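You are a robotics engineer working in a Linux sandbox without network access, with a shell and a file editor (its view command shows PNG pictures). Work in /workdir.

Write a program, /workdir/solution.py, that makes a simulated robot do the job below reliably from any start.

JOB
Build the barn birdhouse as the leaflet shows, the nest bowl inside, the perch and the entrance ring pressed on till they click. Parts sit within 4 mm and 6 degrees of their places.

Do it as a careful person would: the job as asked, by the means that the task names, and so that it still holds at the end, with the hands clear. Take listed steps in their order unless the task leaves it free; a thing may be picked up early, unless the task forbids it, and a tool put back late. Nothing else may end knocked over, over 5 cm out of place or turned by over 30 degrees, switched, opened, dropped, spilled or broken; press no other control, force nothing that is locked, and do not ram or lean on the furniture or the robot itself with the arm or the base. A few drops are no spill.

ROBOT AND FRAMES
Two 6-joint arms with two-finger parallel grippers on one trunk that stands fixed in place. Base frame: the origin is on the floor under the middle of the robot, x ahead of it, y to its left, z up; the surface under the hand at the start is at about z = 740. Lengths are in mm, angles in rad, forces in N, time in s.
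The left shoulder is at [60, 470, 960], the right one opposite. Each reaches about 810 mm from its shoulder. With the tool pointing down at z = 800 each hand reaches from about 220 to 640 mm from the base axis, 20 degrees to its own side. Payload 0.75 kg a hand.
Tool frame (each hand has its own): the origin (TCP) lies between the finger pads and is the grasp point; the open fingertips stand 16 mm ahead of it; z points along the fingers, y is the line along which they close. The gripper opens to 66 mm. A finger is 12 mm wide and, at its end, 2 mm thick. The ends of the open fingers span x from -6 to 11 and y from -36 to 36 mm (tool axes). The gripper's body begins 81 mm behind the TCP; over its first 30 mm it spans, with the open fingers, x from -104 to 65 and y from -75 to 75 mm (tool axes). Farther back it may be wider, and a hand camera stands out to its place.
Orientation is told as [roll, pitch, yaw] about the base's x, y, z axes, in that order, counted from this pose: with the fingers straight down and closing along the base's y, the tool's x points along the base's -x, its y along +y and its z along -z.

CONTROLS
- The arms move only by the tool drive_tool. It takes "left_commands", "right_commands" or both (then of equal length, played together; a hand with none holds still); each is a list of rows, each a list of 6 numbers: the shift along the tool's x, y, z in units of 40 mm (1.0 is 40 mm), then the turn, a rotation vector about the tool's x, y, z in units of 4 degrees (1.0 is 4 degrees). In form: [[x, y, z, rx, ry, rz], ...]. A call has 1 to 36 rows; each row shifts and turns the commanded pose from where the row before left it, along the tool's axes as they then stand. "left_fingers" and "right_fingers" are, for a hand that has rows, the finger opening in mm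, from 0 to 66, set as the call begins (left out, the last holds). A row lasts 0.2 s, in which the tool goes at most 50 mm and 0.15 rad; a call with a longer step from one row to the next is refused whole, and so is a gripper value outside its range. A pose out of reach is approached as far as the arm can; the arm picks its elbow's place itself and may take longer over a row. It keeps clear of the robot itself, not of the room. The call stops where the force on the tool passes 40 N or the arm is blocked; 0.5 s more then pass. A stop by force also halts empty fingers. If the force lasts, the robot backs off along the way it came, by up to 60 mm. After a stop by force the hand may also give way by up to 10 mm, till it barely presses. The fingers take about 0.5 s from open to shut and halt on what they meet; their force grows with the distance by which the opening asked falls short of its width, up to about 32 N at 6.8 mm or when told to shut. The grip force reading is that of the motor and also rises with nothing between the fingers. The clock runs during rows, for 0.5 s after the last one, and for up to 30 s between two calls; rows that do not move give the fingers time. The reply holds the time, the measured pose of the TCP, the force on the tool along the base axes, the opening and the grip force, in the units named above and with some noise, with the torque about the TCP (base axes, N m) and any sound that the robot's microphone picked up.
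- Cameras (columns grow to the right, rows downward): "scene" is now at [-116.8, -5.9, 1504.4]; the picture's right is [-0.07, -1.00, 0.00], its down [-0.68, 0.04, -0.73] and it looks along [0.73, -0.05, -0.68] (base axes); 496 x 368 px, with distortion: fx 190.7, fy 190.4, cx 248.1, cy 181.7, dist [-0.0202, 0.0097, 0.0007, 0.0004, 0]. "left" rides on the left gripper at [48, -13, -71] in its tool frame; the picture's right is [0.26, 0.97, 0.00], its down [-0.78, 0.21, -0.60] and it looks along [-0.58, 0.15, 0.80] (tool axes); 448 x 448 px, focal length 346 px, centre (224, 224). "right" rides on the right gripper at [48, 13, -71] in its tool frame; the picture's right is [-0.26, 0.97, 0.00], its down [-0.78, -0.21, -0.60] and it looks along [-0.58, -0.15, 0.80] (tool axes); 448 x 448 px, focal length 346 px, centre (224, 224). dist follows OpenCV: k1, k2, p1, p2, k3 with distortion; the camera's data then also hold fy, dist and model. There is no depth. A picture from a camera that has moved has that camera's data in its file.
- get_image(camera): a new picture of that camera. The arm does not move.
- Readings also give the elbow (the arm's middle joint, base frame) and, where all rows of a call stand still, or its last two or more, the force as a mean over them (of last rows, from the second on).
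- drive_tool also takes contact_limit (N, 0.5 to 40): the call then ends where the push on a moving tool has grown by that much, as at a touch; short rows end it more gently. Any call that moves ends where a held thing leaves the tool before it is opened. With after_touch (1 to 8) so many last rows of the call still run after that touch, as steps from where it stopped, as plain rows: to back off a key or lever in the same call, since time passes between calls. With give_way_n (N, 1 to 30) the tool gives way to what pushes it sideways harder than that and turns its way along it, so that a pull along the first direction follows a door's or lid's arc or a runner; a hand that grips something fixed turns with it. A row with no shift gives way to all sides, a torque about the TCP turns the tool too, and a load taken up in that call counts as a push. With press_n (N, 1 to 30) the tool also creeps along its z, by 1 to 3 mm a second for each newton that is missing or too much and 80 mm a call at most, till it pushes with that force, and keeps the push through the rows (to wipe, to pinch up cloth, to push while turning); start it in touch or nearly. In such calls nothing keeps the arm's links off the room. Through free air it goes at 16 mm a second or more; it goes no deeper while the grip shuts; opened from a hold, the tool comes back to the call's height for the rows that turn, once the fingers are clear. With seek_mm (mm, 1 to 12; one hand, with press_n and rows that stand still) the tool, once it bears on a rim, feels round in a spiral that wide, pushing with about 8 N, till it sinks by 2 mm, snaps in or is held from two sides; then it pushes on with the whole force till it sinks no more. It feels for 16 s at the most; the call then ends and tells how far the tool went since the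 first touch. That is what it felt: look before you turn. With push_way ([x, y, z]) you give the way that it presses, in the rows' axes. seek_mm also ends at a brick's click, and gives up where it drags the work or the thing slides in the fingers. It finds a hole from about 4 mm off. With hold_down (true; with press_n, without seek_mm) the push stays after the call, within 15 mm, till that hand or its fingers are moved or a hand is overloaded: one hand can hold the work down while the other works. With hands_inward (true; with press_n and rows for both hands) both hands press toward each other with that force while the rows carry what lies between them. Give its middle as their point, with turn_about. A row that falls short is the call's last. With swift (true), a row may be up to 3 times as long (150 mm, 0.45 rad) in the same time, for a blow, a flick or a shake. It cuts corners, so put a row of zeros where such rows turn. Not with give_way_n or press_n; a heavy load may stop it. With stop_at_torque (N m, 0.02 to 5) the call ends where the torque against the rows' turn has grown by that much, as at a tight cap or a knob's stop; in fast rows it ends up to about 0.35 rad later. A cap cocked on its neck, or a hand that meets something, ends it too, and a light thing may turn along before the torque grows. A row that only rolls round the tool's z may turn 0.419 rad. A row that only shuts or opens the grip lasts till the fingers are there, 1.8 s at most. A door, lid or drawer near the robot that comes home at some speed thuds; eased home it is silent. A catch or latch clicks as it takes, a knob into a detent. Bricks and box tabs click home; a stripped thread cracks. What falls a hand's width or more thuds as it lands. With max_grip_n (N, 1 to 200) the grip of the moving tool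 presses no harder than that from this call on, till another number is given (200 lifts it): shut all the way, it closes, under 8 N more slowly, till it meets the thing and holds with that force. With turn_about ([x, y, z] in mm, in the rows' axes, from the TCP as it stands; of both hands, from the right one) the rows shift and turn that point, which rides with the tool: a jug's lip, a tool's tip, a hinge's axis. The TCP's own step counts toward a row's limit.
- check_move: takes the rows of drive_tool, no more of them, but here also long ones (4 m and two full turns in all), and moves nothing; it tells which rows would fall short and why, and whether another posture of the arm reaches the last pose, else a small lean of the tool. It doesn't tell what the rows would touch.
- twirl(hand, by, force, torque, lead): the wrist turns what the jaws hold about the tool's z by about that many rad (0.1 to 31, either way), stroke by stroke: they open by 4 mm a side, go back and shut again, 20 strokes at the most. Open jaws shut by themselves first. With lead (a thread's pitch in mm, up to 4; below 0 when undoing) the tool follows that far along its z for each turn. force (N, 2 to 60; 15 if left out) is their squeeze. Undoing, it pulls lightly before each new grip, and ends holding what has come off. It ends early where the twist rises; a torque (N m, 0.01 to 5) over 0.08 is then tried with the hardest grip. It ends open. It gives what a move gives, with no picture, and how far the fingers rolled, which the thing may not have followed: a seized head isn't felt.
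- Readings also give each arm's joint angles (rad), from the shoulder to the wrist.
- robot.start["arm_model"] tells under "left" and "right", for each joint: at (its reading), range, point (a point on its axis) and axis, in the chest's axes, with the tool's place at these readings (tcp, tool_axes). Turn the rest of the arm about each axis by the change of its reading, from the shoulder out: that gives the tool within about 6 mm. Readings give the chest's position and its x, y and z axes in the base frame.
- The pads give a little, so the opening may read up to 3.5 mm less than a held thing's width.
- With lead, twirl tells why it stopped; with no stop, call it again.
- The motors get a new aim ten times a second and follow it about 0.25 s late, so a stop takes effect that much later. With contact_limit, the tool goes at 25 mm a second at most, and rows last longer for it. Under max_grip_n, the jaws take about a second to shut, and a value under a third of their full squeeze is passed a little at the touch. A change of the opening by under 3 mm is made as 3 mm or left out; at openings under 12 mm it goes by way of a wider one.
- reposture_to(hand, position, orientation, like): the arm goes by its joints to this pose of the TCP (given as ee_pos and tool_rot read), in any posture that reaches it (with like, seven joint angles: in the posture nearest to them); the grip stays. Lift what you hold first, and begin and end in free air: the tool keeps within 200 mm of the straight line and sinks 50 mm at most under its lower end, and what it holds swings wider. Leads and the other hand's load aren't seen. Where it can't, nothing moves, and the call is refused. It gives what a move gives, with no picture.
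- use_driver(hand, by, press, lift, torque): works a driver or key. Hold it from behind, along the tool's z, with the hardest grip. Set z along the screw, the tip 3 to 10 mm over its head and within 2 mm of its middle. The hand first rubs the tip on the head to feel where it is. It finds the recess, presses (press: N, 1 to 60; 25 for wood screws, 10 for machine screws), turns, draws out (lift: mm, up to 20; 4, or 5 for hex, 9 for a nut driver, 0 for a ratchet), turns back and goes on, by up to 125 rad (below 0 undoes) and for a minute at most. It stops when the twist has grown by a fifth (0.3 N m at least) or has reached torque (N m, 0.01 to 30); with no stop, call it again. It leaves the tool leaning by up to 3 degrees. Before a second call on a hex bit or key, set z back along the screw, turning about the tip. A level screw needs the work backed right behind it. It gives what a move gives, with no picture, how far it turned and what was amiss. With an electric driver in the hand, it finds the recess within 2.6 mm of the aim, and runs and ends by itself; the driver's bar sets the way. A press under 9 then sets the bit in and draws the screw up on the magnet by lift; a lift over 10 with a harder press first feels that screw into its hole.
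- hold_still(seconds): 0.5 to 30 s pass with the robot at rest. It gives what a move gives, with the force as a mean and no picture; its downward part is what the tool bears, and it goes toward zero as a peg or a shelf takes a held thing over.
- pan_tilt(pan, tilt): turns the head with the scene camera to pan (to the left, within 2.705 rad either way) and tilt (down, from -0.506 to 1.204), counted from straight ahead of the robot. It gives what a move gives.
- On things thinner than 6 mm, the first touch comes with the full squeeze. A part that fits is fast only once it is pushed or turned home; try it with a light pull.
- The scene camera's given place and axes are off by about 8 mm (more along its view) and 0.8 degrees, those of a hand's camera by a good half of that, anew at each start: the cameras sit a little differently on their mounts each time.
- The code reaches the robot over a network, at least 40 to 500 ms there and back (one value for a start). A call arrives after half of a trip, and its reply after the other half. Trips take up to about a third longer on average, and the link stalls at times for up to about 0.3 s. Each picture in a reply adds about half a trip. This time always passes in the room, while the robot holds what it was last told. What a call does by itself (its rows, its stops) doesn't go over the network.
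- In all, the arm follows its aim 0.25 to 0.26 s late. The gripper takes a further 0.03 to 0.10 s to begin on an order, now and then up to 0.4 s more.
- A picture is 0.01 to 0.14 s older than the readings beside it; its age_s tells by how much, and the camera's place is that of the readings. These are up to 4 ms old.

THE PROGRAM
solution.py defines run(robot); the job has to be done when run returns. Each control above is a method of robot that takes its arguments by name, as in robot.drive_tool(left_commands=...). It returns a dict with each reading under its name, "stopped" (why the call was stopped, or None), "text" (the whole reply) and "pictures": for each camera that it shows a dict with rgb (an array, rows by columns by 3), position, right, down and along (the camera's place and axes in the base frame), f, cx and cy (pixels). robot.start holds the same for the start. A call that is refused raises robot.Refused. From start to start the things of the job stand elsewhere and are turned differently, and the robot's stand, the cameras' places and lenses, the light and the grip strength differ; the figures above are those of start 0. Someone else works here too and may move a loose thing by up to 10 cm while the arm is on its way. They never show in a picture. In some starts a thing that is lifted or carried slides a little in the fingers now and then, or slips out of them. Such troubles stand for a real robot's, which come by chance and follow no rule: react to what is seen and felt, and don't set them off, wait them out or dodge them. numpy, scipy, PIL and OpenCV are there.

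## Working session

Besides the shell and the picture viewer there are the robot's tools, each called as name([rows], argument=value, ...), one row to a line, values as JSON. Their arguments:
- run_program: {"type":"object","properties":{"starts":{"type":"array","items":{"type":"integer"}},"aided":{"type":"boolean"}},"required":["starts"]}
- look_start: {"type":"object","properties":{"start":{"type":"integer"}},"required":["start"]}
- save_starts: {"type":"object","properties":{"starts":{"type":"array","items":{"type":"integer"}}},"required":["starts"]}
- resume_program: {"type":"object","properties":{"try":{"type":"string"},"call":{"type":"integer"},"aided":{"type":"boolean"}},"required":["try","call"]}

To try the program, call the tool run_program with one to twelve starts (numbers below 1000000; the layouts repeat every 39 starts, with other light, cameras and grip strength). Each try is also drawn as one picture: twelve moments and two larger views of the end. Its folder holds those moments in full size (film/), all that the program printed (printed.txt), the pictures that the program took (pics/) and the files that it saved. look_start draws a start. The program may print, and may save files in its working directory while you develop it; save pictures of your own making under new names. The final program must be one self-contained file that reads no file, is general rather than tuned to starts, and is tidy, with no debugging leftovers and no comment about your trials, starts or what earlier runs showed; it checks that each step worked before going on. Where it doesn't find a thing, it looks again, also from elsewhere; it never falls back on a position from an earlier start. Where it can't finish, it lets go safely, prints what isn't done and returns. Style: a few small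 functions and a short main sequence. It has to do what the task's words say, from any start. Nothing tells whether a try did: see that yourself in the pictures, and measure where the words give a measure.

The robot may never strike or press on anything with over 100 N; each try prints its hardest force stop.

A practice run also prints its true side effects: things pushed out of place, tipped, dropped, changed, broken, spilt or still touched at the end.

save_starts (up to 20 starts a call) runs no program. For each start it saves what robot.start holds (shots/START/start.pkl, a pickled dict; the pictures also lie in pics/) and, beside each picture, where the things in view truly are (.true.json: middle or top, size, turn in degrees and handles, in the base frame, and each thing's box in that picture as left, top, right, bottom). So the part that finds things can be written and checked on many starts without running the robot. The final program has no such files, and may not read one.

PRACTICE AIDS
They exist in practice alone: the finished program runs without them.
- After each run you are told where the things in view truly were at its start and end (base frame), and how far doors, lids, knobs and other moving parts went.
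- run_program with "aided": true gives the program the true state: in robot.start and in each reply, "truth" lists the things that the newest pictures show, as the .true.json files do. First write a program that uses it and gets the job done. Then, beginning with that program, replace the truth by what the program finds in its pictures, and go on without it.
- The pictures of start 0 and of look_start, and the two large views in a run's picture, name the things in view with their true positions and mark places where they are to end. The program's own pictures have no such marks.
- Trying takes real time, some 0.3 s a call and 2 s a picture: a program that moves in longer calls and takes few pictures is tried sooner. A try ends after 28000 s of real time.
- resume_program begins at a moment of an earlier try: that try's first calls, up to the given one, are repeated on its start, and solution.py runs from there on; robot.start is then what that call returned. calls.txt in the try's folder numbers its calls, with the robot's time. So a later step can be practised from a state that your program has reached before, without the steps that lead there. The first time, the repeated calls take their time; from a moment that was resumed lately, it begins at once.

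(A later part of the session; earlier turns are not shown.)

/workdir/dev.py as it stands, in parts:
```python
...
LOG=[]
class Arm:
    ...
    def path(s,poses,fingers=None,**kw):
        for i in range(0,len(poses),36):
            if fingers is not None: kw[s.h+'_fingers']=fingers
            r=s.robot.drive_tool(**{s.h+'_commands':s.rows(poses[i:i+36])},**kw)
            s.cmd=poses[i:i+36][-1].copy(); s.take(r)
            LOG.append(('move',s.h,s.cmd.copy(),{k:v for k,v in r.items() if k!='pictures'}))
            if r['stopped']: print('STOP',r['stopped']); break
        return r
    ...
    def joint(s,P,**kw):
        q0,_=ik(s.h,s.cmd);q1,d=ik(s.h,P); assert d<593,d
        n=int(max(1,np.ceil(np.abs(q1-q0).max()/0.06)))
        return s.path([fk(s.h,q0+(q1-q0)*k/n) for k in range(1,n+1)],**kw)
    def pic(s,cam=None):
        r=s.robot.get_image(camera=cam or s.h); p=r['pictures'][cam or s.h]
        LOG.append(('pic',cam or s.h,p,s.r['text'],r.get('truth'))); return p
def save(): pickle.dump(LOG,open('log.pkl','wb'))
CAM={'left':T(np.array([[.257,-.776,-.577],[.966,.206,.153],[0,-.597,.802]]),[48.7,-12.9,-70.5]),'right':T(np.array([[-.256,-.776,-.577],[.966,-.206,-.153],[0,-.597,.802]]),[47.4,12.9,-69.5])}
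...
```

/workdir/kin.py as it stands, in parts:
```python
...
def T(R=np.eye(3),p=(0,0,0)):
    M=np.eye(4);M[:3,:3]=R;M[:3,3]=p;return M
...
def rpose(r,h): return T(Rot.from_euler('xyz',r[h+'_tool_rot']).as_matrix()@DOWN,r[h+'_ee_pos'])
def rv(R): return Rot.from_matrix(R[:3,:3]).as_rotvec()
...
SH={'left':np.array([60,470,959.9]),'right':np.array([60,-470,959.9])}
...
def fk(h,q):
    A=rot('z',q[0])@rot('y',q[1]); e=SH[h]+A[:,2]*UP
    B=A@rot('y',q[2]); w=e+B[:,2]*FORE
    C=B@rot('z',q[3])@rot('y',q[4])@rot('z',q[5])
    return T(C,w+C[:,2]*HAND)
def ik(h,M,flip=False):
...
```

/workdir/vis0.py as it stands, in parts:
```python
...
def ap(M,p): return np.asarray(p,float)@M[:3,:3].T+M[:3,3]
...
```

```bash
cd /workdir; cat tab.py up.py solution.py; python3 tab.py | head -60; ls start0/pics pics shots/0 shots/0/pics; cat shots/0/pics/*scene*.true.json | head -c 3000
```

```text
import json,glob,collections
D=collections.defaultdict(list)
for s in range(39):
    t=json.load(open(f'shots/{s}/pics/000_scene.true.json'))['things']
    for x in t: D[x['name']].append((s,x['centre'],x['yaw'],x['tilt'],x['size']))
for k,v in D.items():
    print(k,len(v),v[0][4])
    print('  '+' | '.join(f"{s}:{c[0]:.0f},{c[1]:.0f},{c[2]:.0f} y{y:.0f} t{t}" for s,c,y,t,_ in v))
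import sys,cv2,numpy as np
# usage: up.py out scale cols files...
out,sc,cols=sys.argv[1],float(sys.argv[2]),int(sys.argv[3])
ims=[]
for f in sys.argv[4:]:
    rot=False;crop=None
    if '@' in f:
        f,c=f.split('@'); crop=[int(v) for v in c.split(',')]
    if f.endswith('+'): f=f[:-1];rot=True
    im=cv2.imread(f)
    if crop: im=im[crop[1]:crop[3],crop[0]:crop[2]]
    if rot: im=im[::-1,::-1]
    ims.append(cv2.resize(im,None,fx=sc,fy=sc,interpolation=cv2.INTER_CUBIC if sc>=1 else cv2.INTER_AREA))
h=max(i.shape[0] for i in ims);w=max(i.shape[1] for i in ims)
rows=(len(ims)+cols-1)//cols
o=np.zeros((rows*h,cols*w,3),np.uint8)
for k,i in enumerate(ims):
    o[k//cols*h:k//cols*h+i.shape[0],k%cols*w:k%cols*w+i.shape[1]]=i
cv2.imwrite(out,o)
import sys; sys.path.insert(0,'/workdir')
from dev import *
def run(robot):
    L,R=Arm(robot,'left'),Arm(robot,'right')
    tr={}
    for t in robot.start['truth']: tr.setdefault(t['name'],[]).append(t)
    def inspect(A,B,name,dz,yaws,L_,dist,views,k=0,drop=None,op=50):
        t=tr[name][k]; p=np.array(t['centre']); p[2]=t['foot_top_z'][1]-dz
        s=1 if A.h=='left' else -1
        B.joint(T(ori(0),[300,-s*260,1050]))
        P=near(A,[t['yaw']*(name not in('roof panel',))+y for y in yaws],p); U=P.copy(); U[2,3]+=70
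        H=U.copy(); H[2,3]=1020; H[:2,3]=.7*H[:2,3]+.3*SH[A.h][:2]
        A.joint(H,fingers=op); A.joint(U); settle(A,U,1); A.pic(); 
        Q=A.cmd.copy(); Q[2,3]-=55; A.line(Q); settle(A,P,2); A.path([A.cmd]*4,fingers=0); print(name,A.width,A.pose[:3,3]-p)
        A.line(U); A.joint(H); A.pic()
        c=np.array([300,s*40,975])
        for tilt,yaw in views:
            Rm=rot('x',-s*np.radians(tilt))@ori(yaw*s)
            A.joint(T(Rm,c-Rm[:,2]*L_)); cc=A.pose[:3,3]+A.pose[:3,2]*L_
            V=aim(B.h,cc,dist,s*90,10,px=(224,160)); V2=V.copy(); V2[1,3]-=s*90; B.joint(V2); B.line(V); settle(B,V,1); B.pic(); B.line(V2)
        B.joint(T(ori(0),[300,-s*260,1050]))
        A.joint(T(ori(0),[drop[0],drop[1],1000])); A.line(T(ori(0),[drop[0],drop[1],770+2*L_])); A.path([A.cmd]*3,fingers=66); A.line(T(ori(0),[drop[0],drop[1],1000]))
        LOG.append(('name',name)); save()
    V=[(0,0),(0,-40),(0,-85),(0,-180),(60,-20)]
    inspect(L,R,'front gable',10,[0,180],62,220,V,drop=(450,400))
    inspect(R,L,'rooster vane',8,[0,180],16,120,V,drop=(380,-450))
    inspect(R,L,'entrance ring',-6,[0,45,90,135,180,270],12,120,[(0,-90),(60,-90),(100,-90)],drop=(430,-450),op=66)
    inspect(R,L,'wooden perch',-6,[0,90,180,270],12,120,[(0,-90),(0,0),(0,90),(0,-60),(100,-90)],drop=(430,-450),op=66)
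    inspect(R,L,'roof panel',5,[90,270],32,200,V,k=1,drop=(430,-480))
birdhouse floor 39 [160.0, 180.0, 26.0]
  0:460,-33,759 y-103 t0 | 1:391,-113,759 y-89 t0 | 2:470,-20,759 y-90 t0 | 3:394,-40,759 y-171 t0 | 4:441,-48,759 y2 t0 | 5:567,-1,759 y-96 t0 | 6:412,23,759 y-90 t0 | 7:470,-20,759 y-90 t0 | 8:488,-46,759 y104 t0 | 9:422,-124,759 y-55 t0 | 10:470,-20,759 y-90 t0 | 11:417,81,759 y90 t0 | 12:530,-36,759 y-167 t0 | 13:383,-141,759 y-1 t0 | 14:597,-29,759 y178 t0 | 15:521,-92,759 y-94 t0 | 16:420,-20,759 y-90 t0 | 17:492,-18,759 y70 t0 | 18:404,-129,759 y89 t0 | 19:486,-89,759 y179 t0 | 20:544,14,759 y-91 t0 | 21:563,-175,759 y-108 t0 | 22:564,-114,759 y42 t0 | 23:571,44,759 y-80 t0 | 24:420,30,759 y-90 t0 | 25:471,-34,759 y-90 t0 | 26:420,30,759 y-90 t0 | 27:555,-19,759 y11 t0 | 28:479,-102,759 y-17 t0 | 29:401,-71,759 y-165 t0 | 30:500,-147,759 y-120 t0 | 31:523,-56,759 y8 t0 | 32:479,-115,759 y12 t0 | 33:391,44,759 y175 t0 | 34:420,-120,759 y-90 t0 | 35:403,16,759 y10 t0 | 36:566,-283,759 y6 t0 | 37:380,-119,759 y-107 t0 | 38:409,-34,759 y0 t0
nest bowl 39 [53.0, 53.0, 34.0]
  0:372,-174,763 y97 t0 | 1:360,-252,763 y-179 t0 | 2:415,-152,763 y-37 t0 | 3:648,-60,763 y-109 t0 | 4:547,-199,763 y107 t0 | 5:407,-118,763 y-98 t0 | 6:586,25,763 y-127 t0 | 7:637,-71,763 y-101 t0 | 8:392,-187,763 y-90 t0 | 9:603,-155,763 y-115 t0 | 10:390,-180,763 y-90 t0 | 11:627,-89,763 y69 t0 | 12:389,54,763 y-97 t0 | 13:578,-151,763 y-31 t0 | 14:392,-149,763 y136 t0 | 15:390,-230,763 y-90 t0 | 16:585,37,763 y-97 t0 | 17:340,-130,763 y-90 t0 | 18:561,-225,763 y56 t0 | 19:370,-241,763 y21 t0 | 20:390,-130,763 y-90 t0 | 21:457,-7,763 y94 t0 | 22:387,-129,763 y20 t0 | 23:408,-149,763 y77 t0 | 24:370,-94,763 y87 t0 | 25:390,-180,763 y-90 t0 | 26:340,-130,763 y-90 t0 | 27:405,-140,763 y169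 t0 | 28:336,-235,763 y-91 t0 | 29:390,-280,763 y-90 t0 | 30:340,-280,763 y-90 t0 | 31:390,-180,763 y-90 t0 | 32:460,-277,763 y116 t0 | 33:354,-109,763 y-12 t0 | 34:590,-188,763 y-74 t0 | 35:417,-152,763 y92 t0 | 36:426,-156,763 y158 t0 | 37:586,-171,763 y38 t0 | 38:585,-186,763 y51 t0
front gable 39 [116.0, 147.0, 17.0]
  0:575,160,820 y-90 t90 | 1:577,55,820 y-89 t90 | 2:625,160,820 y-90 t90 | 3:625,160,820 y-90 t90 | 4:675,110,820 y-90 t90 | 5:620,208,820 y-89 t90 | 6:569,202,820 y-90 t90 | 7:625,160,820 y-90 t90 | 8:627,153,820 y-90 t90 | 9:625,60,820 y-90 t90 | 10:625,160,820 y-90 t90 | 11:625,210,820 y-90 t90 | 12:622,159,820 y-90 t90 | 13:575,60,820 y-90 t90 | 14:625,210,820 y-90 t90 | 15:625,110,820 y-90 t90 | 16:575,160,820 y-90 t90 | 17:575,210,820 y-90 t90 | 18:574,50,820 y-90 t90 | 19:575,110,820 y-90 t90 | 20:625,210,820 y-90 t90 | 21:625,60,820 y-90 t90 | 22:625,110,820 y-90 t90 | 23:625,210,820 y-90 t90 | 24:575,210,820 y-90 t90 | 25:625,160,820 y-90 t90 | 26:575,210,820 y-90 t90 | 27:625,160,820 y-90 t90 | 28:575,102,820 y-91 t90 | 29:625,60,820 y-90 t90 | 30:575,60,820 y-90 t90 | 31:625,160,820 y-90 t90 | 32:668,56,820 y-89 t90 | 33:575,210,820 y-90 t90 | 34:575,60,820 y-90 t90 | 35:625,160,820 y-90 t90 | 36:626,-45,820 y-90 t90 | 37:575,60,820 y-90 t90 | 38:625,110,820 y-90 t90
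flower gable 39 [116.0, 8.0, 147.0]
  0:580,305,820 y-90 t0 | 1:580,200,820 y-89 t0 | 2:630,305,820 y-90 t0 | 3:630,305,820 y-90 t0 | 4:680,255,820 y-90 t0 | 5:622,353,820 y-89 t0 | 6:574,347,820 y-90 t0 | 7:630,305,820 y-90 t0 | 8:632,298,820 y-90 t0 | 9:630,205,820 y-90 t0 | 10:630,305,820 y-90 t0 | 11:630,355,820 y-90 t0 | 12:626,304,820 y-90 t0 | 13:580,205,820 y-90 t0 | 14:630,355,820 y-90 t0 | 15:630,255,820 y-90 t0 | 16:580,305,820 y-90 t0 | 17:580,355,820 y-90 t0 | 18:579,195,820 y-90 t0 | 19:580,255,820 y-90 t0 | 20:630,355,820 y-90 t0 | 21:630,205,820 y-90 t0 | 22:630,255,820 y-90 t0 | 23:630,355,820 y-90 t0 | 24:580,355,820 y-90 t0 | 25:630,305,820 y-90 t0 | 26:580,355,820 y-90 t0 | 27:630,305,820 y-90 t0 | 28:581,247,820 y-91 t0 | 29:630,205,820 y-90 t0 | 30:580,205,820 y-90 t0 | 31:630,305,820 y-90 t0 | 32:670,201,820 y-89 t0 | 33:580,355,820 y-90 t0 | 34:580,205,820 y-90 t0 | 35:630,305,820 y-90 t0 | 36:631,100,820 y-90 t0 | 37:580,205,820 y-90 t0 | 38:630,255,820 y-90 t0
window wall 78 [99.0, 8.0, 116.0]
  0:480,302,804 y-90 t0 | 0:480,158,804 y-90 t0 | 1:480,196,804 y-89 t0 | 1:481,52,804 y-89 t0 | 2:530,302,804 y-90 t0 | 2:530,158,804 y-90 t0 | 3:530,302,804 y-90 t0 | 3:530,158,804 y-90 t0 | 4:580,252,804 y-90 t0 | 4:580,108,804 y-90 t0 | 5:522,348,804 y-89 t0 | 5:525,204,804 y-89 t0 | 6:474,345,804 y-90 t0 | 6:473,201,804 y-90 t0 | 7:530,302,804 y-90 t0 | 7:530,158,804 y-90 t0 | 8:532,295,804 y-90 t0 | 8:532,151,804 y-90 t0 | 9:530,202,804 y-90 t0 | 9:530,58,804 y-90 t0 | 10:530,302,804 y-90 t0 | 10:530,158,804 y-90 t0 | 11:530,352,804 y-90 t0 | 11:530,208,804 y-90 t0 | 12:526,301,804 y-90 t0 | 12:526,157,804 y-90 t0 | 13:480,202,804 y-90 t0 | 13:480,58,804 y-90 t0 | 14:530,352,804 y-90 t0 | 14:530,208,804 y-90 t0 | 15:530,252,804 y-90 t0 | 15:530,108,804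 y-90 t0 | 16:480,302,804 y-90 t0 | 16:480,158,804 y-90 t0 | 17:480,352,804 y-90 t0 | 17:480,208,804 y-90 t0 | 18:479,192,804 y-90 t0 | 18:478,48,804 y-90 t0 | 19:480,252,804 y-90 t0 | 19:480,108,804 y-90 t0 | 20:530,352,804 y-90 t0 | 20:530,208,804 y-90 t0 | 21:530,202,804 y-90 t0 | 21:530,58,804 y-90 t0 | 22:530,252,804 y-90 t0 | 22:530,108,804 y-90 t0 | 23:530,352,804 y-90 t0 | 23:530,208,804 y-90 t0 | 24:480,352,804 y-90 t0 | 24:480,208,804 y-90 t0 | 25:530,302,804 y-90 t0 | 25:530,158,804 y-90 t0 | 26:480,352,804 y-90 t0 | 26:480,208,804 y-90 t0 | 27:530,302,804 y-90 t0 | 27:530,158,804 y-90 t0 | 28:481,245,804 y-91 t0 | 28:480,101,804 y-91 t0 | 29:530,202,804 y-90 t0 | 29:530,58,804 y-90 t0 | 30:480,202,804 y-90 t0 | 30:480,58,804 y-90 t0 | 31:530,302,804 y-90 t0 | 31:530,158,804 y-90 t0 | 32:570,197,804 y-89 t0 | 32:572,53,804 y-89 t0 | 33:480,352,804 y-90 t0 | 33:480,208,804 y-90 t0 | 34:480,202,804 y-90 t0 | 34:480,58,804 y-90 t0 | 35:530,302,804 y-90 t0 | 35:530,158,804 y-90 t0 | 36:531,97,804 y-90 t0 | 36:531,-47,804 y-90 t0 | 37:480,202,804 y-90 t0 | 37:480,58,804 y-90 t0 | 38:530,252,804 y-90 t0 | 38:530,108,804 y-90 t0
roof panel 78 [74.0, 152.0, 8.0]
  0:580,-275,783 y-170 t90 | 0:510,-275,783 y-170 t90 | 1:586,-380,783 y-91 t90 | 1:516,-380,783 y-91 t90 | 2:630,-275,783 y-158 t90 | 2:560,-275,783 y-158 t90 | 3:630,-275,783 y-22 t90 | 3:560,-275,783 y-22 t90 | 4:680,-325,783 y-23 t90 | 4:610,-325,783 y-23 t90 | 5:635,-226,783 y-175 t90 | 5:565,-228,783 y-175 t90 | 6:571,-233,783 y-158 t90 | 6:501,-233,783 y-158 t90 | 7:630,-275,783 y-158 t90 | 7:560,-275,783 y-158 t90 | 8:632,-282,783 y-168 t90 | 8:562,-282,783 y-168 t90 | 9:630,-375,783 y-59 t90 | 9:560,-375,783 y-59 t90 | 10:630,-275,783 y-156 t90 | 10:560,-275,783 y-156 t90 | 11:630,-225,783 y-60 t90 |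 11:560,-225,783 y-60 t90 | 12:628,-276,783 y-173 t90 | 12:558,-276,783 y-173 t90 | 13:580,-375,783 y-102 t90 | 13:510,-375,783 y-102 t90 | 14:630,-225,783 y-180 t90 | 14:560,-225,783 y-180 t90 | 15:630,-325,783 y-174 t90 | 15:560,-325,783 y-174 t90 | 16:580,-275,783 y-161 t90 | 16:510,-275,783 y-161 t90 | 17:580,-225,783 y-178 t90 | 17:510,-225,783 y-178 t90 | 18:578,-385,783 y-159 t90 | 18:508,-385,783 y-159 t90 | 19:580,-325,783 y-175 t90 | 19:510,-325,783 y-175 t90 | 20:630,-225,783 y-174 t90 | 20:560,-225,783 y-174 t90 | 21:630,-375,783 y-179 t90 | 21:560,-375,783 y-179 t90 | 22:630,-325,783 y-177 t90 | 22:560,-325,783 y-177 t90 | 23:630,-225,783 y-173 t90 | 23:560,-225,783 y-173 t90 | 24:580,-225,783 y-160 t90 | 24:510,-225,783 y-160 t90 | 25:630,-275,783 y-166 t90 | 25:560,-275,783 y-166 t90 | 26:580,-225,783 y-159 t90 | 26:510,-225,783 y-159 t90 | 27:630,-275,783 y-173 t90 | 27:560,-275,783 y-173 t90 | 28:575,-333,783 y-175 t90 | 28:505,-332,783 y-175 t90 | 29:630,-375,783 y-38 t90 | 29:560,-375,783 y-38 t90 | 30:580,-375,783 y-175 t90 | 30:510,-375,783 y-175 t90 | 31:630,-275,783 y-175 t90 | 31:560,-275,783 y-175 t90 | 32:679,-379,783 y-103 t90 | 32:609,-380,783 y-103 t90 | 33:580,-225,783 y-121 t90 | 33:510,-225,783 y-121 t90 | 34:580,-375,783 y-160 t90 | 34:510,-375,783 y-160 t90 | 35:630,-275,783 y-34 t90 | 35:560,-275,783 y-34 t90 | 36:630,-480,783 y-178 t90 | 36:560,-480,783 y-178 t90 | 37:580,-375,783 y-98 t90 | 37:510,-375,783 y-98 t90 | 38:630,-325,783 y-39 t90 | 38:560,-325,783 y-39 t90
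ridge beam 39 [14.0, 152.0, 39.0]
  0:334,244,765 y-87 t0 | 1:345,137,765 y-93 t0 | 2:471,175,765 y25 t0 | 3:438,161,765 y22 t0 | 4:739,224,747 y178 t90 | 5:446,205,765 y137 t0 | 6:362,292,765 y179 t0 | 7:390,183,765 y-44 t0 | 8:402,210,765 y115 t0 | 9:440,130,765 y0 t0 | 10:440,230,765 y0 t0 | 11:353,256,765 y-143 t0 | 12:434,177,765 y-123 t0 | 13:391,84,765 y0 t0 | 14:297,290,747 y176 t90 | 15:382,73,765 y124 t0 | 16:446,162,765 y-174 t0 | 17:390,280,765 y0 t0 | 18:426,93,765 y17 t0 | 19:430,136,765 y-16 t0 | 20:377,171,765 y-87 t0 | 21:297,140,747 y-177 t90 | 22:445,112,765 y2 t0 | 23:424,230,765 y86 t0 | 24:418,214,765 y165 t0 | 25:583,167,765 y9 t0 | 26:401,217,765 y169 t0 | 27:428,197,765 y168 t0 | 28:426,198,765 y-24 t0 | 29:440,130,765 y0 t0 | 30:390,130,765 y0 t0 | 31:355,197,765 y-138 t0 | 32:480,155,765 y-164 t0 | 33:430,237,765 y13 t0 | 34:282,-40,765 y167 t0 | 35:437,256,765 y0 t0 | 36:475,-9,765 y-165 t0 | 37:423,126,765 y6 t0 | 38:332,239,765 y2 t0
wooden cupola 36 [28.0, 28.0, 35.0]
  0:340,365,763 y-139 t0 | 1:407,204,763 y-10 t0 | 2:359,364,763 y-17 t0 | 4:444,306,763 y-81 t0 | 5:373,384,763 y-115 t0 | 6:324,415,763 y-120 t0 | 7:370,372,763 y-118 t0 | 8:484,347,763 y93 t0 | 9:426,320,757 y20 t0 | 10:493,348,763 y42 t0 | 11:505,455,757 y-122 t0 | 12:356,361,763 y-103 t0 | 13:340,273,763 y-111 t0 | 14:386,373,763 y-104 t0 | 15:420,346,761 y55 t11 | 16:312,325,763 y14 t0 | 17:353,335,763 y-90 t0 | 19:384,276,763 y-147 t0 | 20:479,394,763 y178 t0 | 21:578,294,761 y-3 t15 | 22:447,255,763 y-25 t0 | 23:452,384,763 y-121 t0 | 24:435,380,763 y-153 t0 | 25:383,318,763 y8 t0 | 26:387,400,763 y-150 t0 | 27:438,313,763 y73 t0 | 28:363,320,763 y12 t0 | 29:385,278,763 y-153 t0 | 30:523,264,763 y46 t0 | 31:405,307,763 y-89 t0 | 33:430,349,763 y127 t0 | 34:414,275,763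 y67 t0 | 35:508,391,761 y-178 t17 | 36:448,183,762 y27 t16 | 37:377,251,763 y-29 t0 | 38:426,329,763 y23 t0
cupola roof 37 [38.0, 38.0, 24.0]
  0:284,101,758 y177 t0 | 1:299,193,758 y134 t0 | 2:340,301,758 y-179 t0 | 3:422,281,758 y-93 t0 | 4:463,136,758 y-26 t0 | 5:328,-64,758 y-103 t15 | 6:276,5,758 y-28 t0 | 7:333,20,758 y124 t0 | 8:352,100,758 y144 t0 | 9:323,68,757 y-36 t11 | 10:340,351,758 y70 t0 | 11:485,289,758 y114 t0 | 12:365,-82,758 y-47 t0 | 13:299,106,758 y-141 t0 | 15:377,182,758 y-96 t0 | 16:303,222,758 y-147 t0 | 17:302,40,758 y58 t0 | 18:627,142,757 y33 t10 | 19:316,-120,758 y-178 t0 | 20:383,281,758 y85 t0 | 21:322,17,757 y-27 t11 | 22:489,169,758 y93 t0 | 23:372,158,758 y18 t0 | 24:340,237,758 y30 t0 | 25:347,199,758 y-72 t0 | 26:432,333,758 y-101 t0 | 28:291,44,758 y128 t0 | 29:581,171,758 y16 t0 | 30:300,143,758 y85 t0 | 31:366,35,758 y113 t0 | 32:393,279,757 y125 t11 | 33:286,433,758 y65 t14 | 34:289,138,758 y154 t0 | 35:355,348,758 y-79 t0 | 36:339,38,758 y92 t0 | 37:293,29,758 y72 t0 | 38:369,105,758 y-52 t0
rooster vane 39 [49.0, 6.0, 53.0]
  0:425,-222,772 y-90 t0 | 1:430,-328,772 y-89 t0 | 2:475,-221,772 y-90 t0 | 3:475,-221,772 y-90 t0 | 4:525,-271,772 y-90 t0 | 5:478,-176,772 y-89 t0 | 6:416,-179,772 y-90 t0 | 7:475,-221,772 y-90 t0 | 8:477,-228,772 y-90 t0 | 9:475,-322,772 y-90 t0 | 10:475,-221,772 y-90 t0 | 11:475,-171,772 y-90 t0 | 12:472,-223,772 y-90 t0 | 13:425,-322,772 y-90 t0 | 14:475,-172,772 y-90 t0 | 15:475,-271,772 y-90 t0 | 16:425,-222,772 y-90 t0 | 17:425,-172,772 y-90 t0 | 18:423,-331,772 y-90 t0 | 19:425,-272,772 y-90 t0 | 20:475,-171,772 y-90 t0 | 21:475,-321,772 y-90 t0 | 22:475,-271,772 y-90 t0 | 23:475,-171,772 y-90 t0 | 24:425,-171,772 y-90 t0 | 25:475,-221,772 y-90 t0 | 26:425,-172,772 y-90 t0 | 27:475,-221,772 y-90 t0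 | 28:420,-278,772 y-91 t0 | 29:475,-322,772 y-90 t0 | 30:425,-321,772 y-90 t0 | 31:475,-222,772 y-90 t0 | 32:523,-328,772 y-89 t0 | 33:425,-172,772 y-90 t0 | 34:425,-322,772 y-90 t0 | 35:475,-222,772 y-90 t0 | 36:475,-426,772 y-90 t0 | 37:425,-322,772 y-90 t0 | 38:475,-272,772 y-90 t0
entrance ring 39 [48.0, 48.0, 12.0]
  0:313,-350,752 y109 t0 | 1:320,-333,752 y151 t0 | 2:500,-302,752 y-158 t0 | 3:481,-305,752 y-138 t0 | 4:412,-270,752 y12 t0 | 5:329,-132,751 y-160 t14 | 6:332,-198,752 y113 t0 | 7:333,-154,752 y-150 t0 | 8:375,-295,752 y-22 t0 | 9:354,-351,752 y-24 t0 | 10:331,-261,752 y-116 t0 | 11:341,-259,752 y107 t0 | 12:357,-301,752 y-161 t0 | 13:314,-294,752 y77 t0 | 14:361,-303,752 y1 t0 | 15:379,-299,752 y-166 t0 | 16:353,-296,752 y144 t0 | 17:306,-239,752 y41 t0 | 18:271,-184,751 y-80 t12 | 19:271,-368,750 y13 t11 | 20:358,-319,752 y-35 t0 | 21:422,-370,752 y-94 t0 | 22:418,-317,752 y-176 t0 | 23:390,-220,752 y-90 t0 | 24:288,-255,752 y-67 t0 | 25:420,-268,752 y-7 t0 | 26:284,-249,752 y86 t0 | 27:325,-9,751 y170 t13 | 28:348,-349,752 y-60 t0 | 29:328,-371,752 y119 t14 | 30:281,-395,752 y129 t0 | 31:324,-280,751 y73 t12 | 32:474,-356,752 y6 t0 | 33:379,-214,752 y-18 t0 | 34:467,-387,752 y-5 t0 | 35:336,-331,752 y31 t0 | 36:334,-263,752 y51 t0 | 37:325,-339,752 y-156 t0 | 38:425,-316,752 y28 t0
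wooden perch 35 [13.0, 13.0, 36.0]
  0:385,-387,752 y-8 t90 | 1:477,-453,752 y133 t90 | 2:371,-326,752 y73 t90 | 4:432,-434,752 y-39 t90 | 5:535,-312,752 y80 t90 | 6:321,-288,752 y67 t90 | 7:577,-386,752 y162 t90 | 8:433,-407,752 y-74 t90 | 10:510,-316,752 y-136 t90 | 11:511,-275,752 y-113 t90 | 13:448,-415,752 y70 t90 | 14:459,-316,752 y2 t90 | 15:589,-440,752 y-138 t90 | 16:341,-385,752 y-173 t90 | 17:469,-359,752 y45 t90 | 18:461,-439,752 y28 t90 | 19:484,-437,752 y-161 t90 | 20:475,-375,751 y-17 t108 | 21:511,-492,752 y169 t90 | 22:527,-365,752 y-35 t90 | 23:384,-346,752 y-41 t90 | 24:378,-273,752 y-180 t90 | 26:377,-310,752 y-46 t90 | 27:367,-321,752 y-10 t90 | 28:336,-450,752 y-94 t90 | 29:431,-450,752 y-169 t90 | 30:391,-511,752 y96 t90 | 31:490,-401,752 y-155 t90 | 32:509,-528,752 y5 t113 | 33:367,-326,752 y71 t90 | 34:439,-475,752 y121 t90 | 35:447,-400,752 y-106 t90 | 36:393,-604,752 y-87 t90 | 37:435,-510,752 y59 t90 | 38:507,-467,752 y-35 t90
birdhouse project board 39 [800.0, 340.0, 18.0]
  0:450,-20,749 y-90 t0 | 1:453,-126,749 y-89 t0 | 2:500,-20,749 y-90 t0 | 3:500,-20,749 y-90 t0 | 4:550,-70,749 y-90 t0 | 5:499,26,749 y-89 t0 | 6:442,23,749 y-90 t0 | 7:500,-20,749 y-90 t0 | 8:502,-27,749 y-90 t0 | 9:500,-120,749 y-90 t0 | 10:500,-20,749 y-90 t0 | 11:500,30,749 y-90 t0 | 12:497,-21,749 y-90 t0 | 13:450,-120,749 y-90 t0 | 14:500,30,749 y-90 t0 | 15:500,-70,749 y-90 t0 | 16:450,-20,749 y-90 t0 | 17:450,30,749 y-90 t0 | 18:448,-130,749 y-90 t0 | 19:450,-70,749 y-90 t0 | 20:500,30,749 y-90 t0 | 21:500,-120,749 y-90 t0 | 22:500,-70,749 y-90 t0 | 23:500,30,749 y-90 t0 | 24:450,30,749 y-90 t0 | 25:500,-20,749 y-90 t0 | 26:450,30,749 y-90 t0 | 27:500,-20,749 y-90 t0 | 28:448,-77,749 y-91 t0 | 29:500,-120,749 y-90 t0 | 30:450,-120,749 y-90 t0 | 31:500,-20,749 y-90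 t0 | 32:545,-126,749 y-89 t0 | 33:450,30,749 y-90 t0 | 34:450,-120,749 y-90 t0 | 35:500,-20,749 y-90 t0 | 36:500,-225,749 y-90 t0 | 37:450,-120,749 y-90 t0 | 38:500,-70,749 y-90 t0
birdhouse leaflet 6 [420.0, 193.0, 265.0]
  6:761,4,873 y-86 t0 | 13:744,-107,873 y-93 t0 | 17:765,10,873 y-87 t0 | 19:747,-164,873 y-88 t0 | 29:818,-218,873 y-89 t0 | 37:751,-62,873 y-91 t0
pics:

shots/0:
pics
start.pkl

shots/0/pics:
000_left.json
000_left.png
000_left.true.json
000_right.json
000_right.png
000_right.true.json
000_scene.json
000_scene.png
000_scene.true.json

start0/pics:
000_left.json
000_left.png
000_right.json
000_right.png
000_scene.json
000_scene.png
{"time_s": 0.0, "things": [{"name": "birdhouse floor", "centre": [460.0, -33.0, 759.0], "size": [160.0, 180.0, 26.0], "yaw": -103.0, "tilt": 0, "foot_top_z": [746.0, 772.0], "box": [228, 195, 266, 232]}, {"name": "nest bowl", "centre": [372.0, -174.0, 763.0], "size": [53.0, 53.0, 34.0], "yaw": 97.0, "tilt": 0, "foot_top_z": [746.0, 780.0], "box": [274, 219, 287, 232]}, {"name": "front gable", "centre": [575.0, 160.0, 820.0], "size": [116.0, 147.0, 17.0], "yaw": -90.0, "tilt": 90, "foot_top_z": [746.0, 893.0], "box": [196, 177, 221, 196]}, {"name": "flower gable", "centre": [580.0, 305.0, 820.0], "size": [116.0, 8.0, 147.0], "yaw": -90.0, "tilt": 0, "foot_top_z": [746.0, 893.0], "box": [166, 178, 194, 197]}, {"name": "window wall", "centre": [480.0, 302.0, 804.0], "size": [99.0, 8.0, 116.0], "yaw": -90.0, "tilt": 0, "foot_top_z": [746.0, 862.0], "box": [163, 196, 190, 213]}, {"name": "roof panel", "centre": [580.0, -275.0, 783.0], "size": [74.0, 152.0, 8.0], "yaw": -170.0, "tilt": 90, "foot_top_z": [746.0, 820.0], "box": [278, 183, 308, 194]}, {"name": "window wall", "centre": [480.0, 158.0, 804.0], "size": [99.0, 8.0, 116.0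], "yaw": -90.0, "tilt": 0, "foot_top_z": [746.0, 862.0], "box": [195, 196, 219, 212]}, {"name": "roof panel", "centre": [510.0, -275.0, 783.0], "size": [74.0, 152.0, 8.0], "yaw": -170.0, "tilt": 90, "foot_top_z": [746.0, 820.0], "box": [279, 193, 312, 204]}, {"name": "ridge beam", "centre": [334.0, 244.0, 765.0], "size": [14.0, 152.0, 39.0], "yaw": -87.0, "tilt": 0, "foot_top_z": [746.0, 785.0], "box": [181, 222, 190, 256]}, {"name": "wooden cupola", "centre": [340.0, 365.0, 763.0], "size": [28.0, 28.0, 35.0], "yaw": -139.0, "tilt": 0, "foot_top_z": [746.0, 781.0], "box": [153, 232, 163, 244]}, {"name": "cupola roof", "centre": [284.0, 101.0, 758.0], "size": [38.0, 38.0, 24.0], "yaw": 177.0, "tilt": 0, "foot_top_z": [746.0, 770.0], "box": [214, 243, 224, 253]}, {"name": "rooster vane", "centre": [425.0, -222.0, 772.0], "size": [49.0, 6.0, 53.0], "yaw": -90.0, "tilt": 0, "foot_top_z": [746.0, 799.0], "box": [283, 210, 294, 217]}, {"name": "entrance ring", "centre": [313.0, -350.0, 752.0], "size": [48.0, 48.0, 12.0], "yaw": 109.0, "tilt": 0, "foot_top_z": [746.0, 758.0], "box": [315, 231, 327, 242]}, {"name": "wooden perch", "centre": [385.0, -387.0, 752.0], "size": [13.0, 13.0, 36.0], "yaw": -8.0, "tilt": 90, "foot_top_z": [746.0, 759.0], "box": [319, 221, 328, 224]}, {"name": "birdhouse project board", "centre": [450.0, -20.0, 749.0], "size": [800.0, 340.0, 18.0], "yaw": -90.0, "tilt": 0, "foot_top_z": [740.0, 758.0], "box": [152, 188, 339, 253]}]}
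```

View /workdir/start0/pics/000_scene.png

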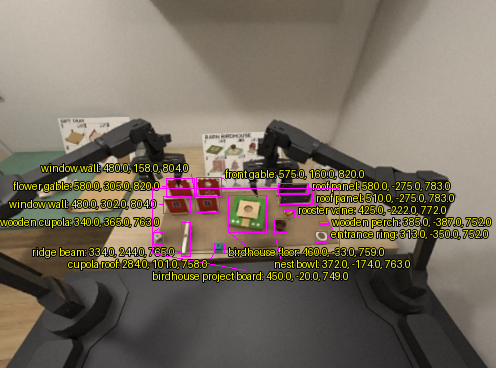

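```bash
cd /workdir; ls v runs runs/*; python3 up.py v/a.png 1.3 2 shots/33/pics/000_left.png+ shots/33/pics/000_right.png+ shots/1/pics/000_left.png+ shots/1/pics/000_right.png+
```

```text
runs:
002_start1
004_start0
005_start0
006_start0
007_start1
008_start33

runs/002_start1:
pics

runs/004_start0:
calls.txt
film
film.png
pics
printed.txt
solution.py

runs/005_start0:
calls.txt
film
film.png
log.pkl
pics
printed.txt
solution.py

runs/006_start0:
calls.txt
film
film.png
log.pkl
pics
printed.txt
solution.py

runs/007_start1:
calls.txt
film
film.png
log.pkl
pics
printed.txt
solution.py

runs/008_start33:
calls.txt
film
film.png
log.pkl
pics
printed.txt
solution.py

v:
Ms5.pkl
a.png
b.png
```

View /workdir/v/a.png

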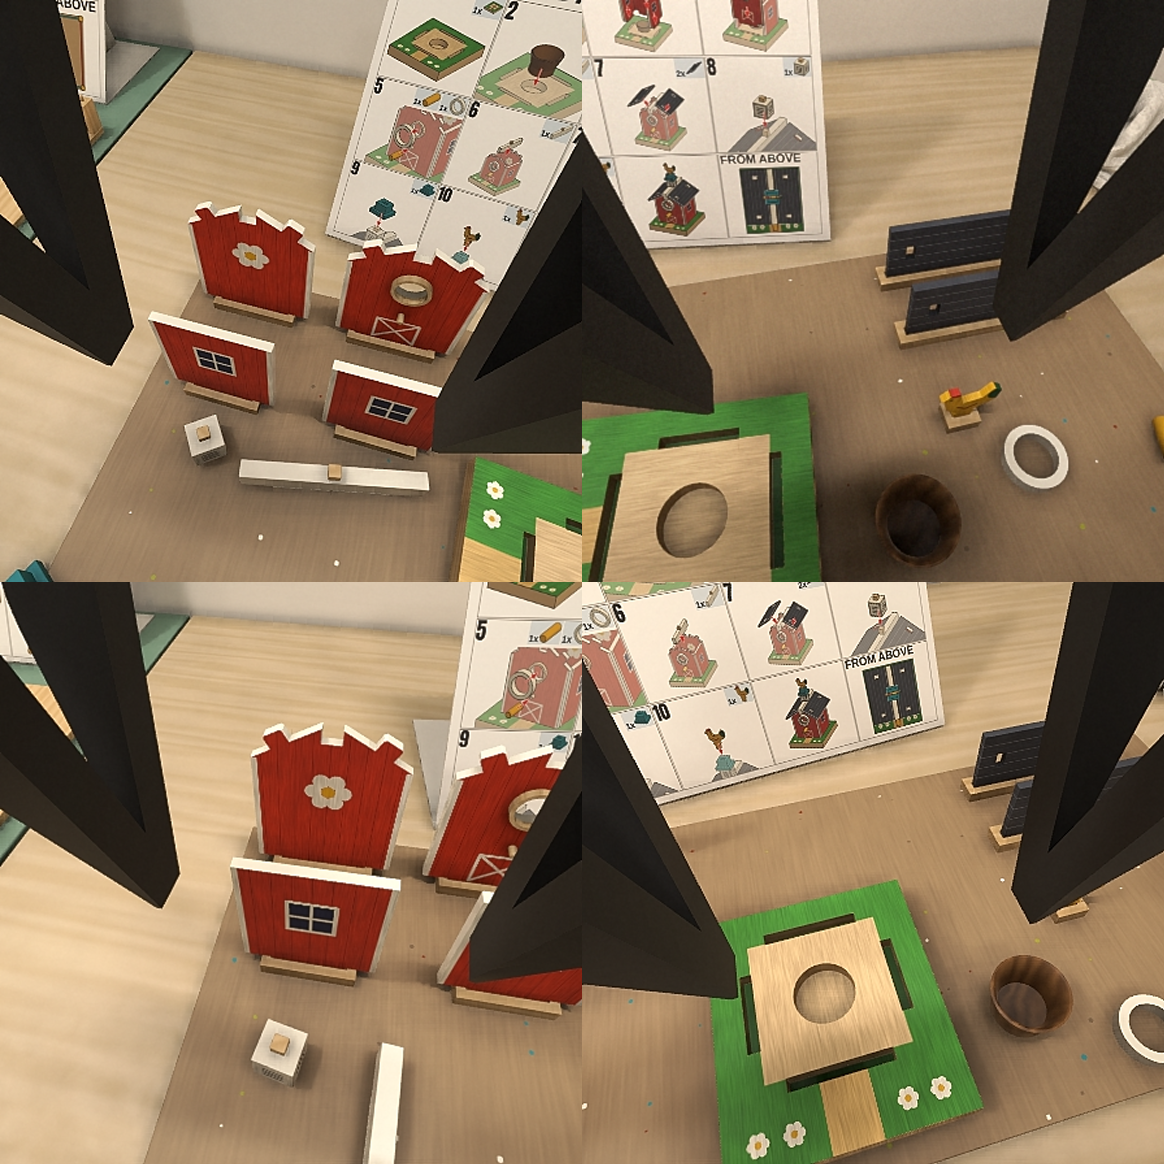

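```bash
cd /workdir; cat > t1.py <<'E'
import pickle
from dev import *
def jac(h,q):
    M=fk(h,q);J=np.zeros((6,6))
    for j in range(6):
        d=np.zeros(6);d[j]=1e-6;N=fk(h,q+d);J[:3,j]=(N[:3,3]-M[:3,3])/1e-3;J[3:,j]=rv(N[:3,:3]@M[:3,:3].T)/1e-6
    return J
for run in ['005_start0','006_start0','007_start1','008_start33']:
  L=pickle.load(open(f'runs/{run}/log.pkl','rb'))
  for h in ['left','right']:
    X=[];Y=[];DQ=[];prev=None;Q=[]
    for l in L:
        if l[0]=='move' and l[1]==h:
            r=l[3];q,_=ik(h,rpose(r,h));c,d=ik(h,l[2])
            if d>590 or r['stopped']: prev=q;continue
            tau=jac(h,q).T@np.r_[r[h+'_ft_force'],r[h+'_moment']]
            if prev is not None: X.append(c-q);Y.append(tau);DQ.append(q-prev);Q.append(q)
            prev=q
    if len(X)<10: continue
    X,Y,DQ,Q=map(np.array,(X,Y,DQ,Q))
    print(run,h,len(X))
    for j in range(6):
        A=np.c_[X[:,j],np.ones(len(X))];k,*_=np.linalg.lstsq(A,Y[:,j],rcond=None)
        p,m=DQ[:,j]>.01,DQ[:,j]<-.01
        print('  j',j,'k',k.round(2),'res',np.std(A@k-Y[:,j]).round(3),'lag+',np.percentile(X[p,j]*1e3,[10,50,90]).round(1),'lag-',np.percentile(X[m,j]*1e3,[10,50,90]).round(1),'tau+',np.percentile(Y[p,j],[10,50,90]),'tau-',np.percentile(Y[m,j],[10,50,90]))
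print(L[1][3]['text'] if L[1][0]=='move' else L[0][3]['text'])
E
python3 t1.py; head -8 runs/008_start33/calls.txt | cut -c1-200
```

```text
005_start0 right 74
  j 0 k [-71.98   0.06] res 0.261 lag+ [2.1 3.1 4.5] lag- [-2.5 -0.3  0.3] tau+ [-0.58  0.    0.16] tau- [0.16 0.35 0.67]
  j 1 k [0.91 0.3 ] res 0.974 lag+ [ 7.  11.7 15.2] lag- [-33.3 -29.8 -26.3] tau+ [-0.14  0.7   1.28] tau- [-0.58 -0.3   0.55]
  j 2 k [-235.3    -0.32] res 1.002 lag+ [ 2.4  6.1 11.7] lag- [-12.9 -10.7  -4.7] tau+ [-3.36 -2.95 -0.95] tau- [1.67 2.83 3.37]
  j 3 k [5.58 0.04] res 0.113 lag+ [-6.5 -4.4 -3.4] lag- [-9.1 -7.1 -2.7] tau+ [-0.08 -0.02  0.19] tau- [-0.15 -0.09  0.1 ]
  j 4 k [171.92  -0.08] res 0.906 lag+ [-1.5  2.7  8.1] lag- [-11.6  -8.1  -5.6] tau+ [-1.13  1.71  2.11] tau- [-2.3  -1.95 -0.07]
  j 5 k [-1.82  0.  ] res 0.023 lag+ [2.8 6.2 9.6] lag- [-4.5 -1.4  1.1] tau+ [-0.03  0.01  0.04] tau- [-0.01 -0.    0.03]
006_start0 left 108
  j 0 k [-16.48   0.16] res 0.553 lag+ [-11.8   2.8  10.1] lag- [-3.5  2.   6.3] tau+ [-0.13  0.32  1.74] tau- [-0.24  0.17  0.51]
  j 1 k [-67.97  -0.05] res 1.42 lag+ [ 5.7 10.5 18.1] lag- [-25.9 -13.1  -6.9] tau+ [-1.4  -0.85  1.87] tau- [-0.22  1.29  1.96]
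  j 2 k [-79.15  -0.58] res 1.592 lag+ [-8.7  1.8 11.4] lag- [-34.1 -15.8  -0.1] tau+ [-2.34 -1.34 -0.94] tau- [1.09 1.63 3.68]
  j 3 k [-0.07 -0.03] res 0.182 lag+ [-5.8  1.8 20.9] lag- [-17.7  -2.1   6.4] tau+ [-0.17  0.03  0.21] tau- [-0.43 -0.29 -0.  ]
  j 4 k [-5.86  0.1 ] res 1.012 lag+ [ 3.1  7.4 17. ] lag- [-12.1   2.4  12.9] tau+ [-1.52 -0.04  2.49] tau- [-0.97 -0.23  0.14]
  j 5 k [-2.87  0.02] res 0.072 lag+ [-7.3  6.1 22.8] lag- [-10.5   7.   17.9] tau+ [-0.03  0.01  0.04] tau- [-0.03  0.01  0.03]
006_start0 right 103
  j 0 k [-3.5  -0.09] res 0.401 lag+ [-0.4  1.8  8.8] lag- [-5.3  1.7 11.4] tau+ [-0.41 -0.18  0.3 ] tau- [-0.87  0.01  0.26]
  j 1 k [-59.22   0.14] res 0.94 lag+ [ 9.6 15.  21.9] lag- [-21.8 -17.  -11.8] tau+ [-1.59 -1.03  1.12] tau- [-0.08  1.2   2.07]
  j 2 k [-76.93  -0.27] res 1.368 lag+ [-4.2  4.1 11. ] lag- [-27.  -12.   -2.1] tau+ [-2.26 -1.18 -0.59] tau- [0.62 0.98 3.21]
  j 3 k [4.26 0.07] res 0.147 lag+ [-4.   5.6 11.5] lag- [-24.3  -9.4   0.5] tau+ [0.09 0.23 0.3 ] tau- [-0.22  0.01  0.22]
  j 4 k [-17.7    0.02] res 0.941 lag+ [-1.8  6.  12.9] lag- [-13.3  -7.7  -1.8] tau+ [-1.59 -0.4   1.58] tau- [-1.01 -0.04  1.57]
  j 5 k [-0.54 -0.01] res 0.039 lag+ [ 1.4  8.5 12.3] lag- [-17.5  -8.1   0.2] tau+ [-0.03 -0.    0.01] tau- [-0.06 -0.01  0.04]
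007_start1 left 72
  j 0 k [2.13 0.11] res 0.43 lag+ [-54.4 -45.7 -37.6] lag- [-53.9 -43.1 -21.9] tau+ [-0.23 -0.03  0.96] tau- [-0.96 -0.07  0.43]
  j 1 k [-29.64   0.94] res 1.057 lag+ [11.5 41.6 58.1] lag- [-6.4 10.1 26.1] tau+ [-1.3   0.48  1.43] tau- [0.19 1.06 1.92]
  j 2 k [-9.29  0.29] res 1.859 lag+ [-24.4 -10.    7.2] lag- [-35.1 -11.2  -1.3] tau+ [-2.38 -1.28 -0.9 ] tau- [0.84 2.62 3.39]
  j 3 k [3.13 0.03] res 0.138 lag+ [-28.2 -23.  -13.1] lag- [-72.3 -34.6 -19.9] tau+ [-0.21  0.02  0.25] tau- [-0.29 -0.22 -0.01]
  j 4 k [-6.36  0.23] res 1.118 lag+ [-33.2 -15.7   9.4] lag- [-33.9 -21.4  23.4] tau+ [-0.9  -0.08  2.22] tau- [-1.   -0.22  1.66]
  j 5 k [ 0.18 -0.01] res 0.033 lag+ [ 7.6 32.2 46.7] lag- [ 6.7 17.2 41.7] tau+ [-0.04 -0.    0.05] tau- [-0.01 -0.    0.03]
007_start1 right 49
  j 0 k [-35.15   3.26] res 1.941 lag+ [ 63.  117.4 121.7] lag- [ 64.1 114.  130.2] tau+ [-1.46 -0.4   0.91] tau- [-0.6   0.23  0.63]
  j 1 k [-57.57   3.06] res 1.426 lag+ [62.3 71.4 91.9] lag- [18.4 23.2 39.3] tau+ [-6.37 -1.32  0.34] tau- [-0.23  1.59  2.45]
  j 2 k [-38.83   0.44] res 1.669 lag+ [ 5.8 17.3 35.1] lag- [-23.   15.9  45.2] tau+ [-2.29 -1.71 -1.45] tau- [1.52 1.9  2.37]
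  j 3 k [ 3.7  -0.19] res 0.418 lag+ [32.2 59.2 76.1] lag- [-14.7  32.7  44.2] tau+ [-0.59  0.37  0.48] tau- [-0.59 -0.27  0.47]
  j 4 k [12.43  0.61] res 0.932 lag+ [-76.  -69.  -11.2] lag- [-85.8 -71.4 -14.9] tau+ [-1.83 -0.09  0.3 ] tau- [-0.51 -0.03  1.52]
  j 5 k [ 0.09 -0.02] res 0.061 lag+ [-39.9  -9.9  73.8] lag- [-69.4 -46.5 -35.9] tau+ [-0.05 -0.02  0.02] tau- [-0.17 -0.03  0.07]
008_start33 left 106
  j 0 k [-48.3   -0.79] res 1.502 lag+ [-37.3 -31.    3.1] lag- [-40.8 -35.1  -3.3] tau+ [0.12 0.88 1.12] tau- [-0.99 -0.54  0.89]
  j 1 k [-27.56   0.27] res 0.69 lag+ [ 9.5 15.1 21. ] lag- [-24.4 -20.6 -12.4] tau+ [-1.24 -0.19  0.46] tau- [0.45 0.87 1.41]
  j 2 k [-116.43   -0.32] res 1.148 lag+ [ 1.2  4.8 14.1] lag- [-31.4 -19.1 -10.7] tau+ [-1.98 -1.44 -1.04] tau- [0.97 1.81 4.38]
  j 3 k [25.85  0.16] res 0.357 lag+ [-6.5 -0.5  3.2] lag- [-15.9 -12.1  -6.2] tau+ [-0.05  0.34  0.69] tau- [-0.5  -0.34 -0.18]
  j 4 k [-1.6   0.11] res 1.197 lag+ [-26.7  -0.6  10.1] lag- [-33.  -21.7  -5.5] tau+ [-1.49 -1.26  1.56] tau- [-0.    1.15  1.39]
  j 5 k [ 0.12 -0.  ] res 0.039 lag+ [-16.5  -9.2   7.2] lag- [-37.3 -22.4  -1.1] tau+ [-0.04  0.01  0.05] tau- [-0.06 -0.01  0.04]
008_start33 right 97
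  j 0 k [11.92 -0.04] res 0.503 lag+ [0.  3.  6.4] lag- [-8.  -2.7  4.6] tau+ [-0.4  -0.13  0.57] tau- [-1.09 -0.36  0.14]
  j 1 k [-61.57   0.32] res 1.1 lag+ [15.8 21.9 25.5] lag- [-20.6 -14.2  -5.8] tau+ [-1.59 -0.41  0.99] tau- [0.12 1.31 1.69]
  j 2 k [-75.14  -0.44] res 1.364 lag+ [-6.5 -0.6  6.9] lag- [-26.3 -15.2  -7.1] tau+ [-2.28 -1.2  -0.56] tau- [0.64 1.25 2.95]
  j 3 k [-6.44 -0.04] res 0.275 lag+ [-10.2  -5.5   2. ] lag- [-24.8 -13.3   2.1] tau+ [-0.55  0.17  0.38] tau- [-0.31 -0.01  0.46]
  j 4 k [-70.65   0.09] res 0.915 lag+ [ 2.7  7.4 12.3] lag- [-9.1 -2.4  2.4] tau+ [-1.57 -0.51  1.9 ] tau- [-0.74  0.07  1.51]
  j 5 k [-0.86 -0.  ] res 0.042 lag+ [-7.   7.2 13.9] lag- [-14.1  -6.7   3.5] tau+ [-0.05 -0.02  0.03] tau- [-0.04  0.01  0.05]
time: 10.8
left_ee_pos: [419.3, 287.7, 1025.7]
left_tool_rot: [0.007, -0.351, -1.573]
left_ft_force: [-0.1, -1.1, 3.6]
left_moment: [0.1, 0.19, -0.06]
left_gripper_width: 49.9
left_gripper_force: 0.1
left_joint angles: [0.307, 0.065, 0.0, 1.648, 0.342, 1.328, -1.33]
left_elbow: [135.0, 445.9, 1256.0]
right_ee_pos: [299.2, -258.6, 1046.3]
right_tool_rot: [-0.005, 0.012, -0.002]
right_ft_force: [4.8, 5.4, 2.2]
right_moment: [-0.18, 0.15, -0.03]
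right_gripper_width: 66.0
right_gripper_force: 0.1
right_joint angles: [0.721, -0.122, 0.0, 1.756, 0.005, 1.52, 0.721]
right_elbow: [77.1, -455.2, 1264.8]
left joints allow a turn about the tool's z of: [1.571, -4.363]
chest position: [-0.1, -0.1, 960.1]
chest axes: [[1.0, 0.0, 0.0], [0.0, 1.0, 0.0], [0.0, 0.0, 1.0]]
head pan, tilt: [0.065, 1.051]
1 3.5 s drive_tool
2 10.8 s drive_tool
3 14.6 s drive_tool
4 15.6 s drive_tool
5 15.9 s get_image
6 17.3 s drive_tool
7 18.3 s drive_tool
8 19.3 s drive_tool
```

```bash
cd /workdir; cat > solution.py <<'E'
import sys; sys.path.insert(0,'/workdir')
from dev import *
from vis0 import ap
BODY=np.array([[0,-36,16],[0,36,16],[-104,0,-81],[-104,0,-135],[65,0,-70],[0,75,-81],[0,-75,-81],[0,0,-200.]])
def ok(h,q):
    M=fk(h,q); P=ap(M,BODY); w=P[-1]-SH[h]
    return P[:,2].min()>925 and P[:,0].max()<660 and P[:,0].min()>170 and np.linalg.norm(w)<585 and np.linalg.norm(w)>300 and abs(q[3])<2.8 and .3<q[4]<2.1 and abs(q[5])<2.9 and -.8<q[1]<1.35 and (P[:,1]*(1 if h=='left' else -1)).min()>-220
def run(robot):
    t0=time.time()
    L,R=Arm(robot,'left'),Arm(robot,'right')
    fl=[t for t in robot.start['truth'] if t['name']=='birdhouse floor'][0]; c=np.array(fl['centre'])+[0,0,13]
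    LOG.append(('floor',fl))
    rng=np.random.default_rng(1)
    park={h:fk(h,np.array([s*.15,-.3,1.7,0,1.5,0])) for h,s in(('left',1),('right',-1))}
    L.joint(park['left']); R.joint(park['right'])
    for A in (R,L):
        h=A.h; n=0; home=fk(h,np.array([-.7 if h=='left' else .7,-.1,1.6,0,1.3,0])); A.joint(home)
        while n<24:
            az,el,d=rng.uniform(-np.pi,np.pi),rng.uniform(.5,1.5),rng.uniform(240,380)
            v=np.array([np.cos(az)*np.cos(el),np.sin(az)*np.cos(el),-np.sin(el)])
            C=CAM[h]; ray=C[:3,:3]@np.array([0,-.2,1]); ray/=np.linalg.norm(ray)
            Rm=Rot.align_vectors([v,rng.normal(size=3)],[ray,[0,1,0]],weights=[1e4,1])[0].as_matrix()
            P=T(Rm,c-v*d-Rm@C[:3,3]); q,_=ik(h,P); q0,_=ik(h,A.cmd)
            if np.linalg.norm(fk(h,q)-P)>.01 or not all(ok(h,q0+(q-q0)*k/12) for k in range(1,13)): continue
            A.joint(P,fingers=[66,66,66,40][n%4]); A.path([A.cmd]*2); A.pic(); n+=1
        A.joint(home)
        if h=='right':
            q=np.array([.8,.5,1.3,.6,1.0,.3]); A.joint(fk(h,q)); LOG.append(('ramp',))
            for j in range(6):
                st=[.0015,.004,.003,.002,.002,.002][j]
                for k in [1]*8+[-1]*16+[1]*8:
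                    q[j]+=k*st; A.path([fk(h,q)]*3)
            LOG.append(('end',)); A.joint(home)
        A.joint(park[h]); save()
    print(time.time()-t0,t0)
E
```

```text
(no output)
```

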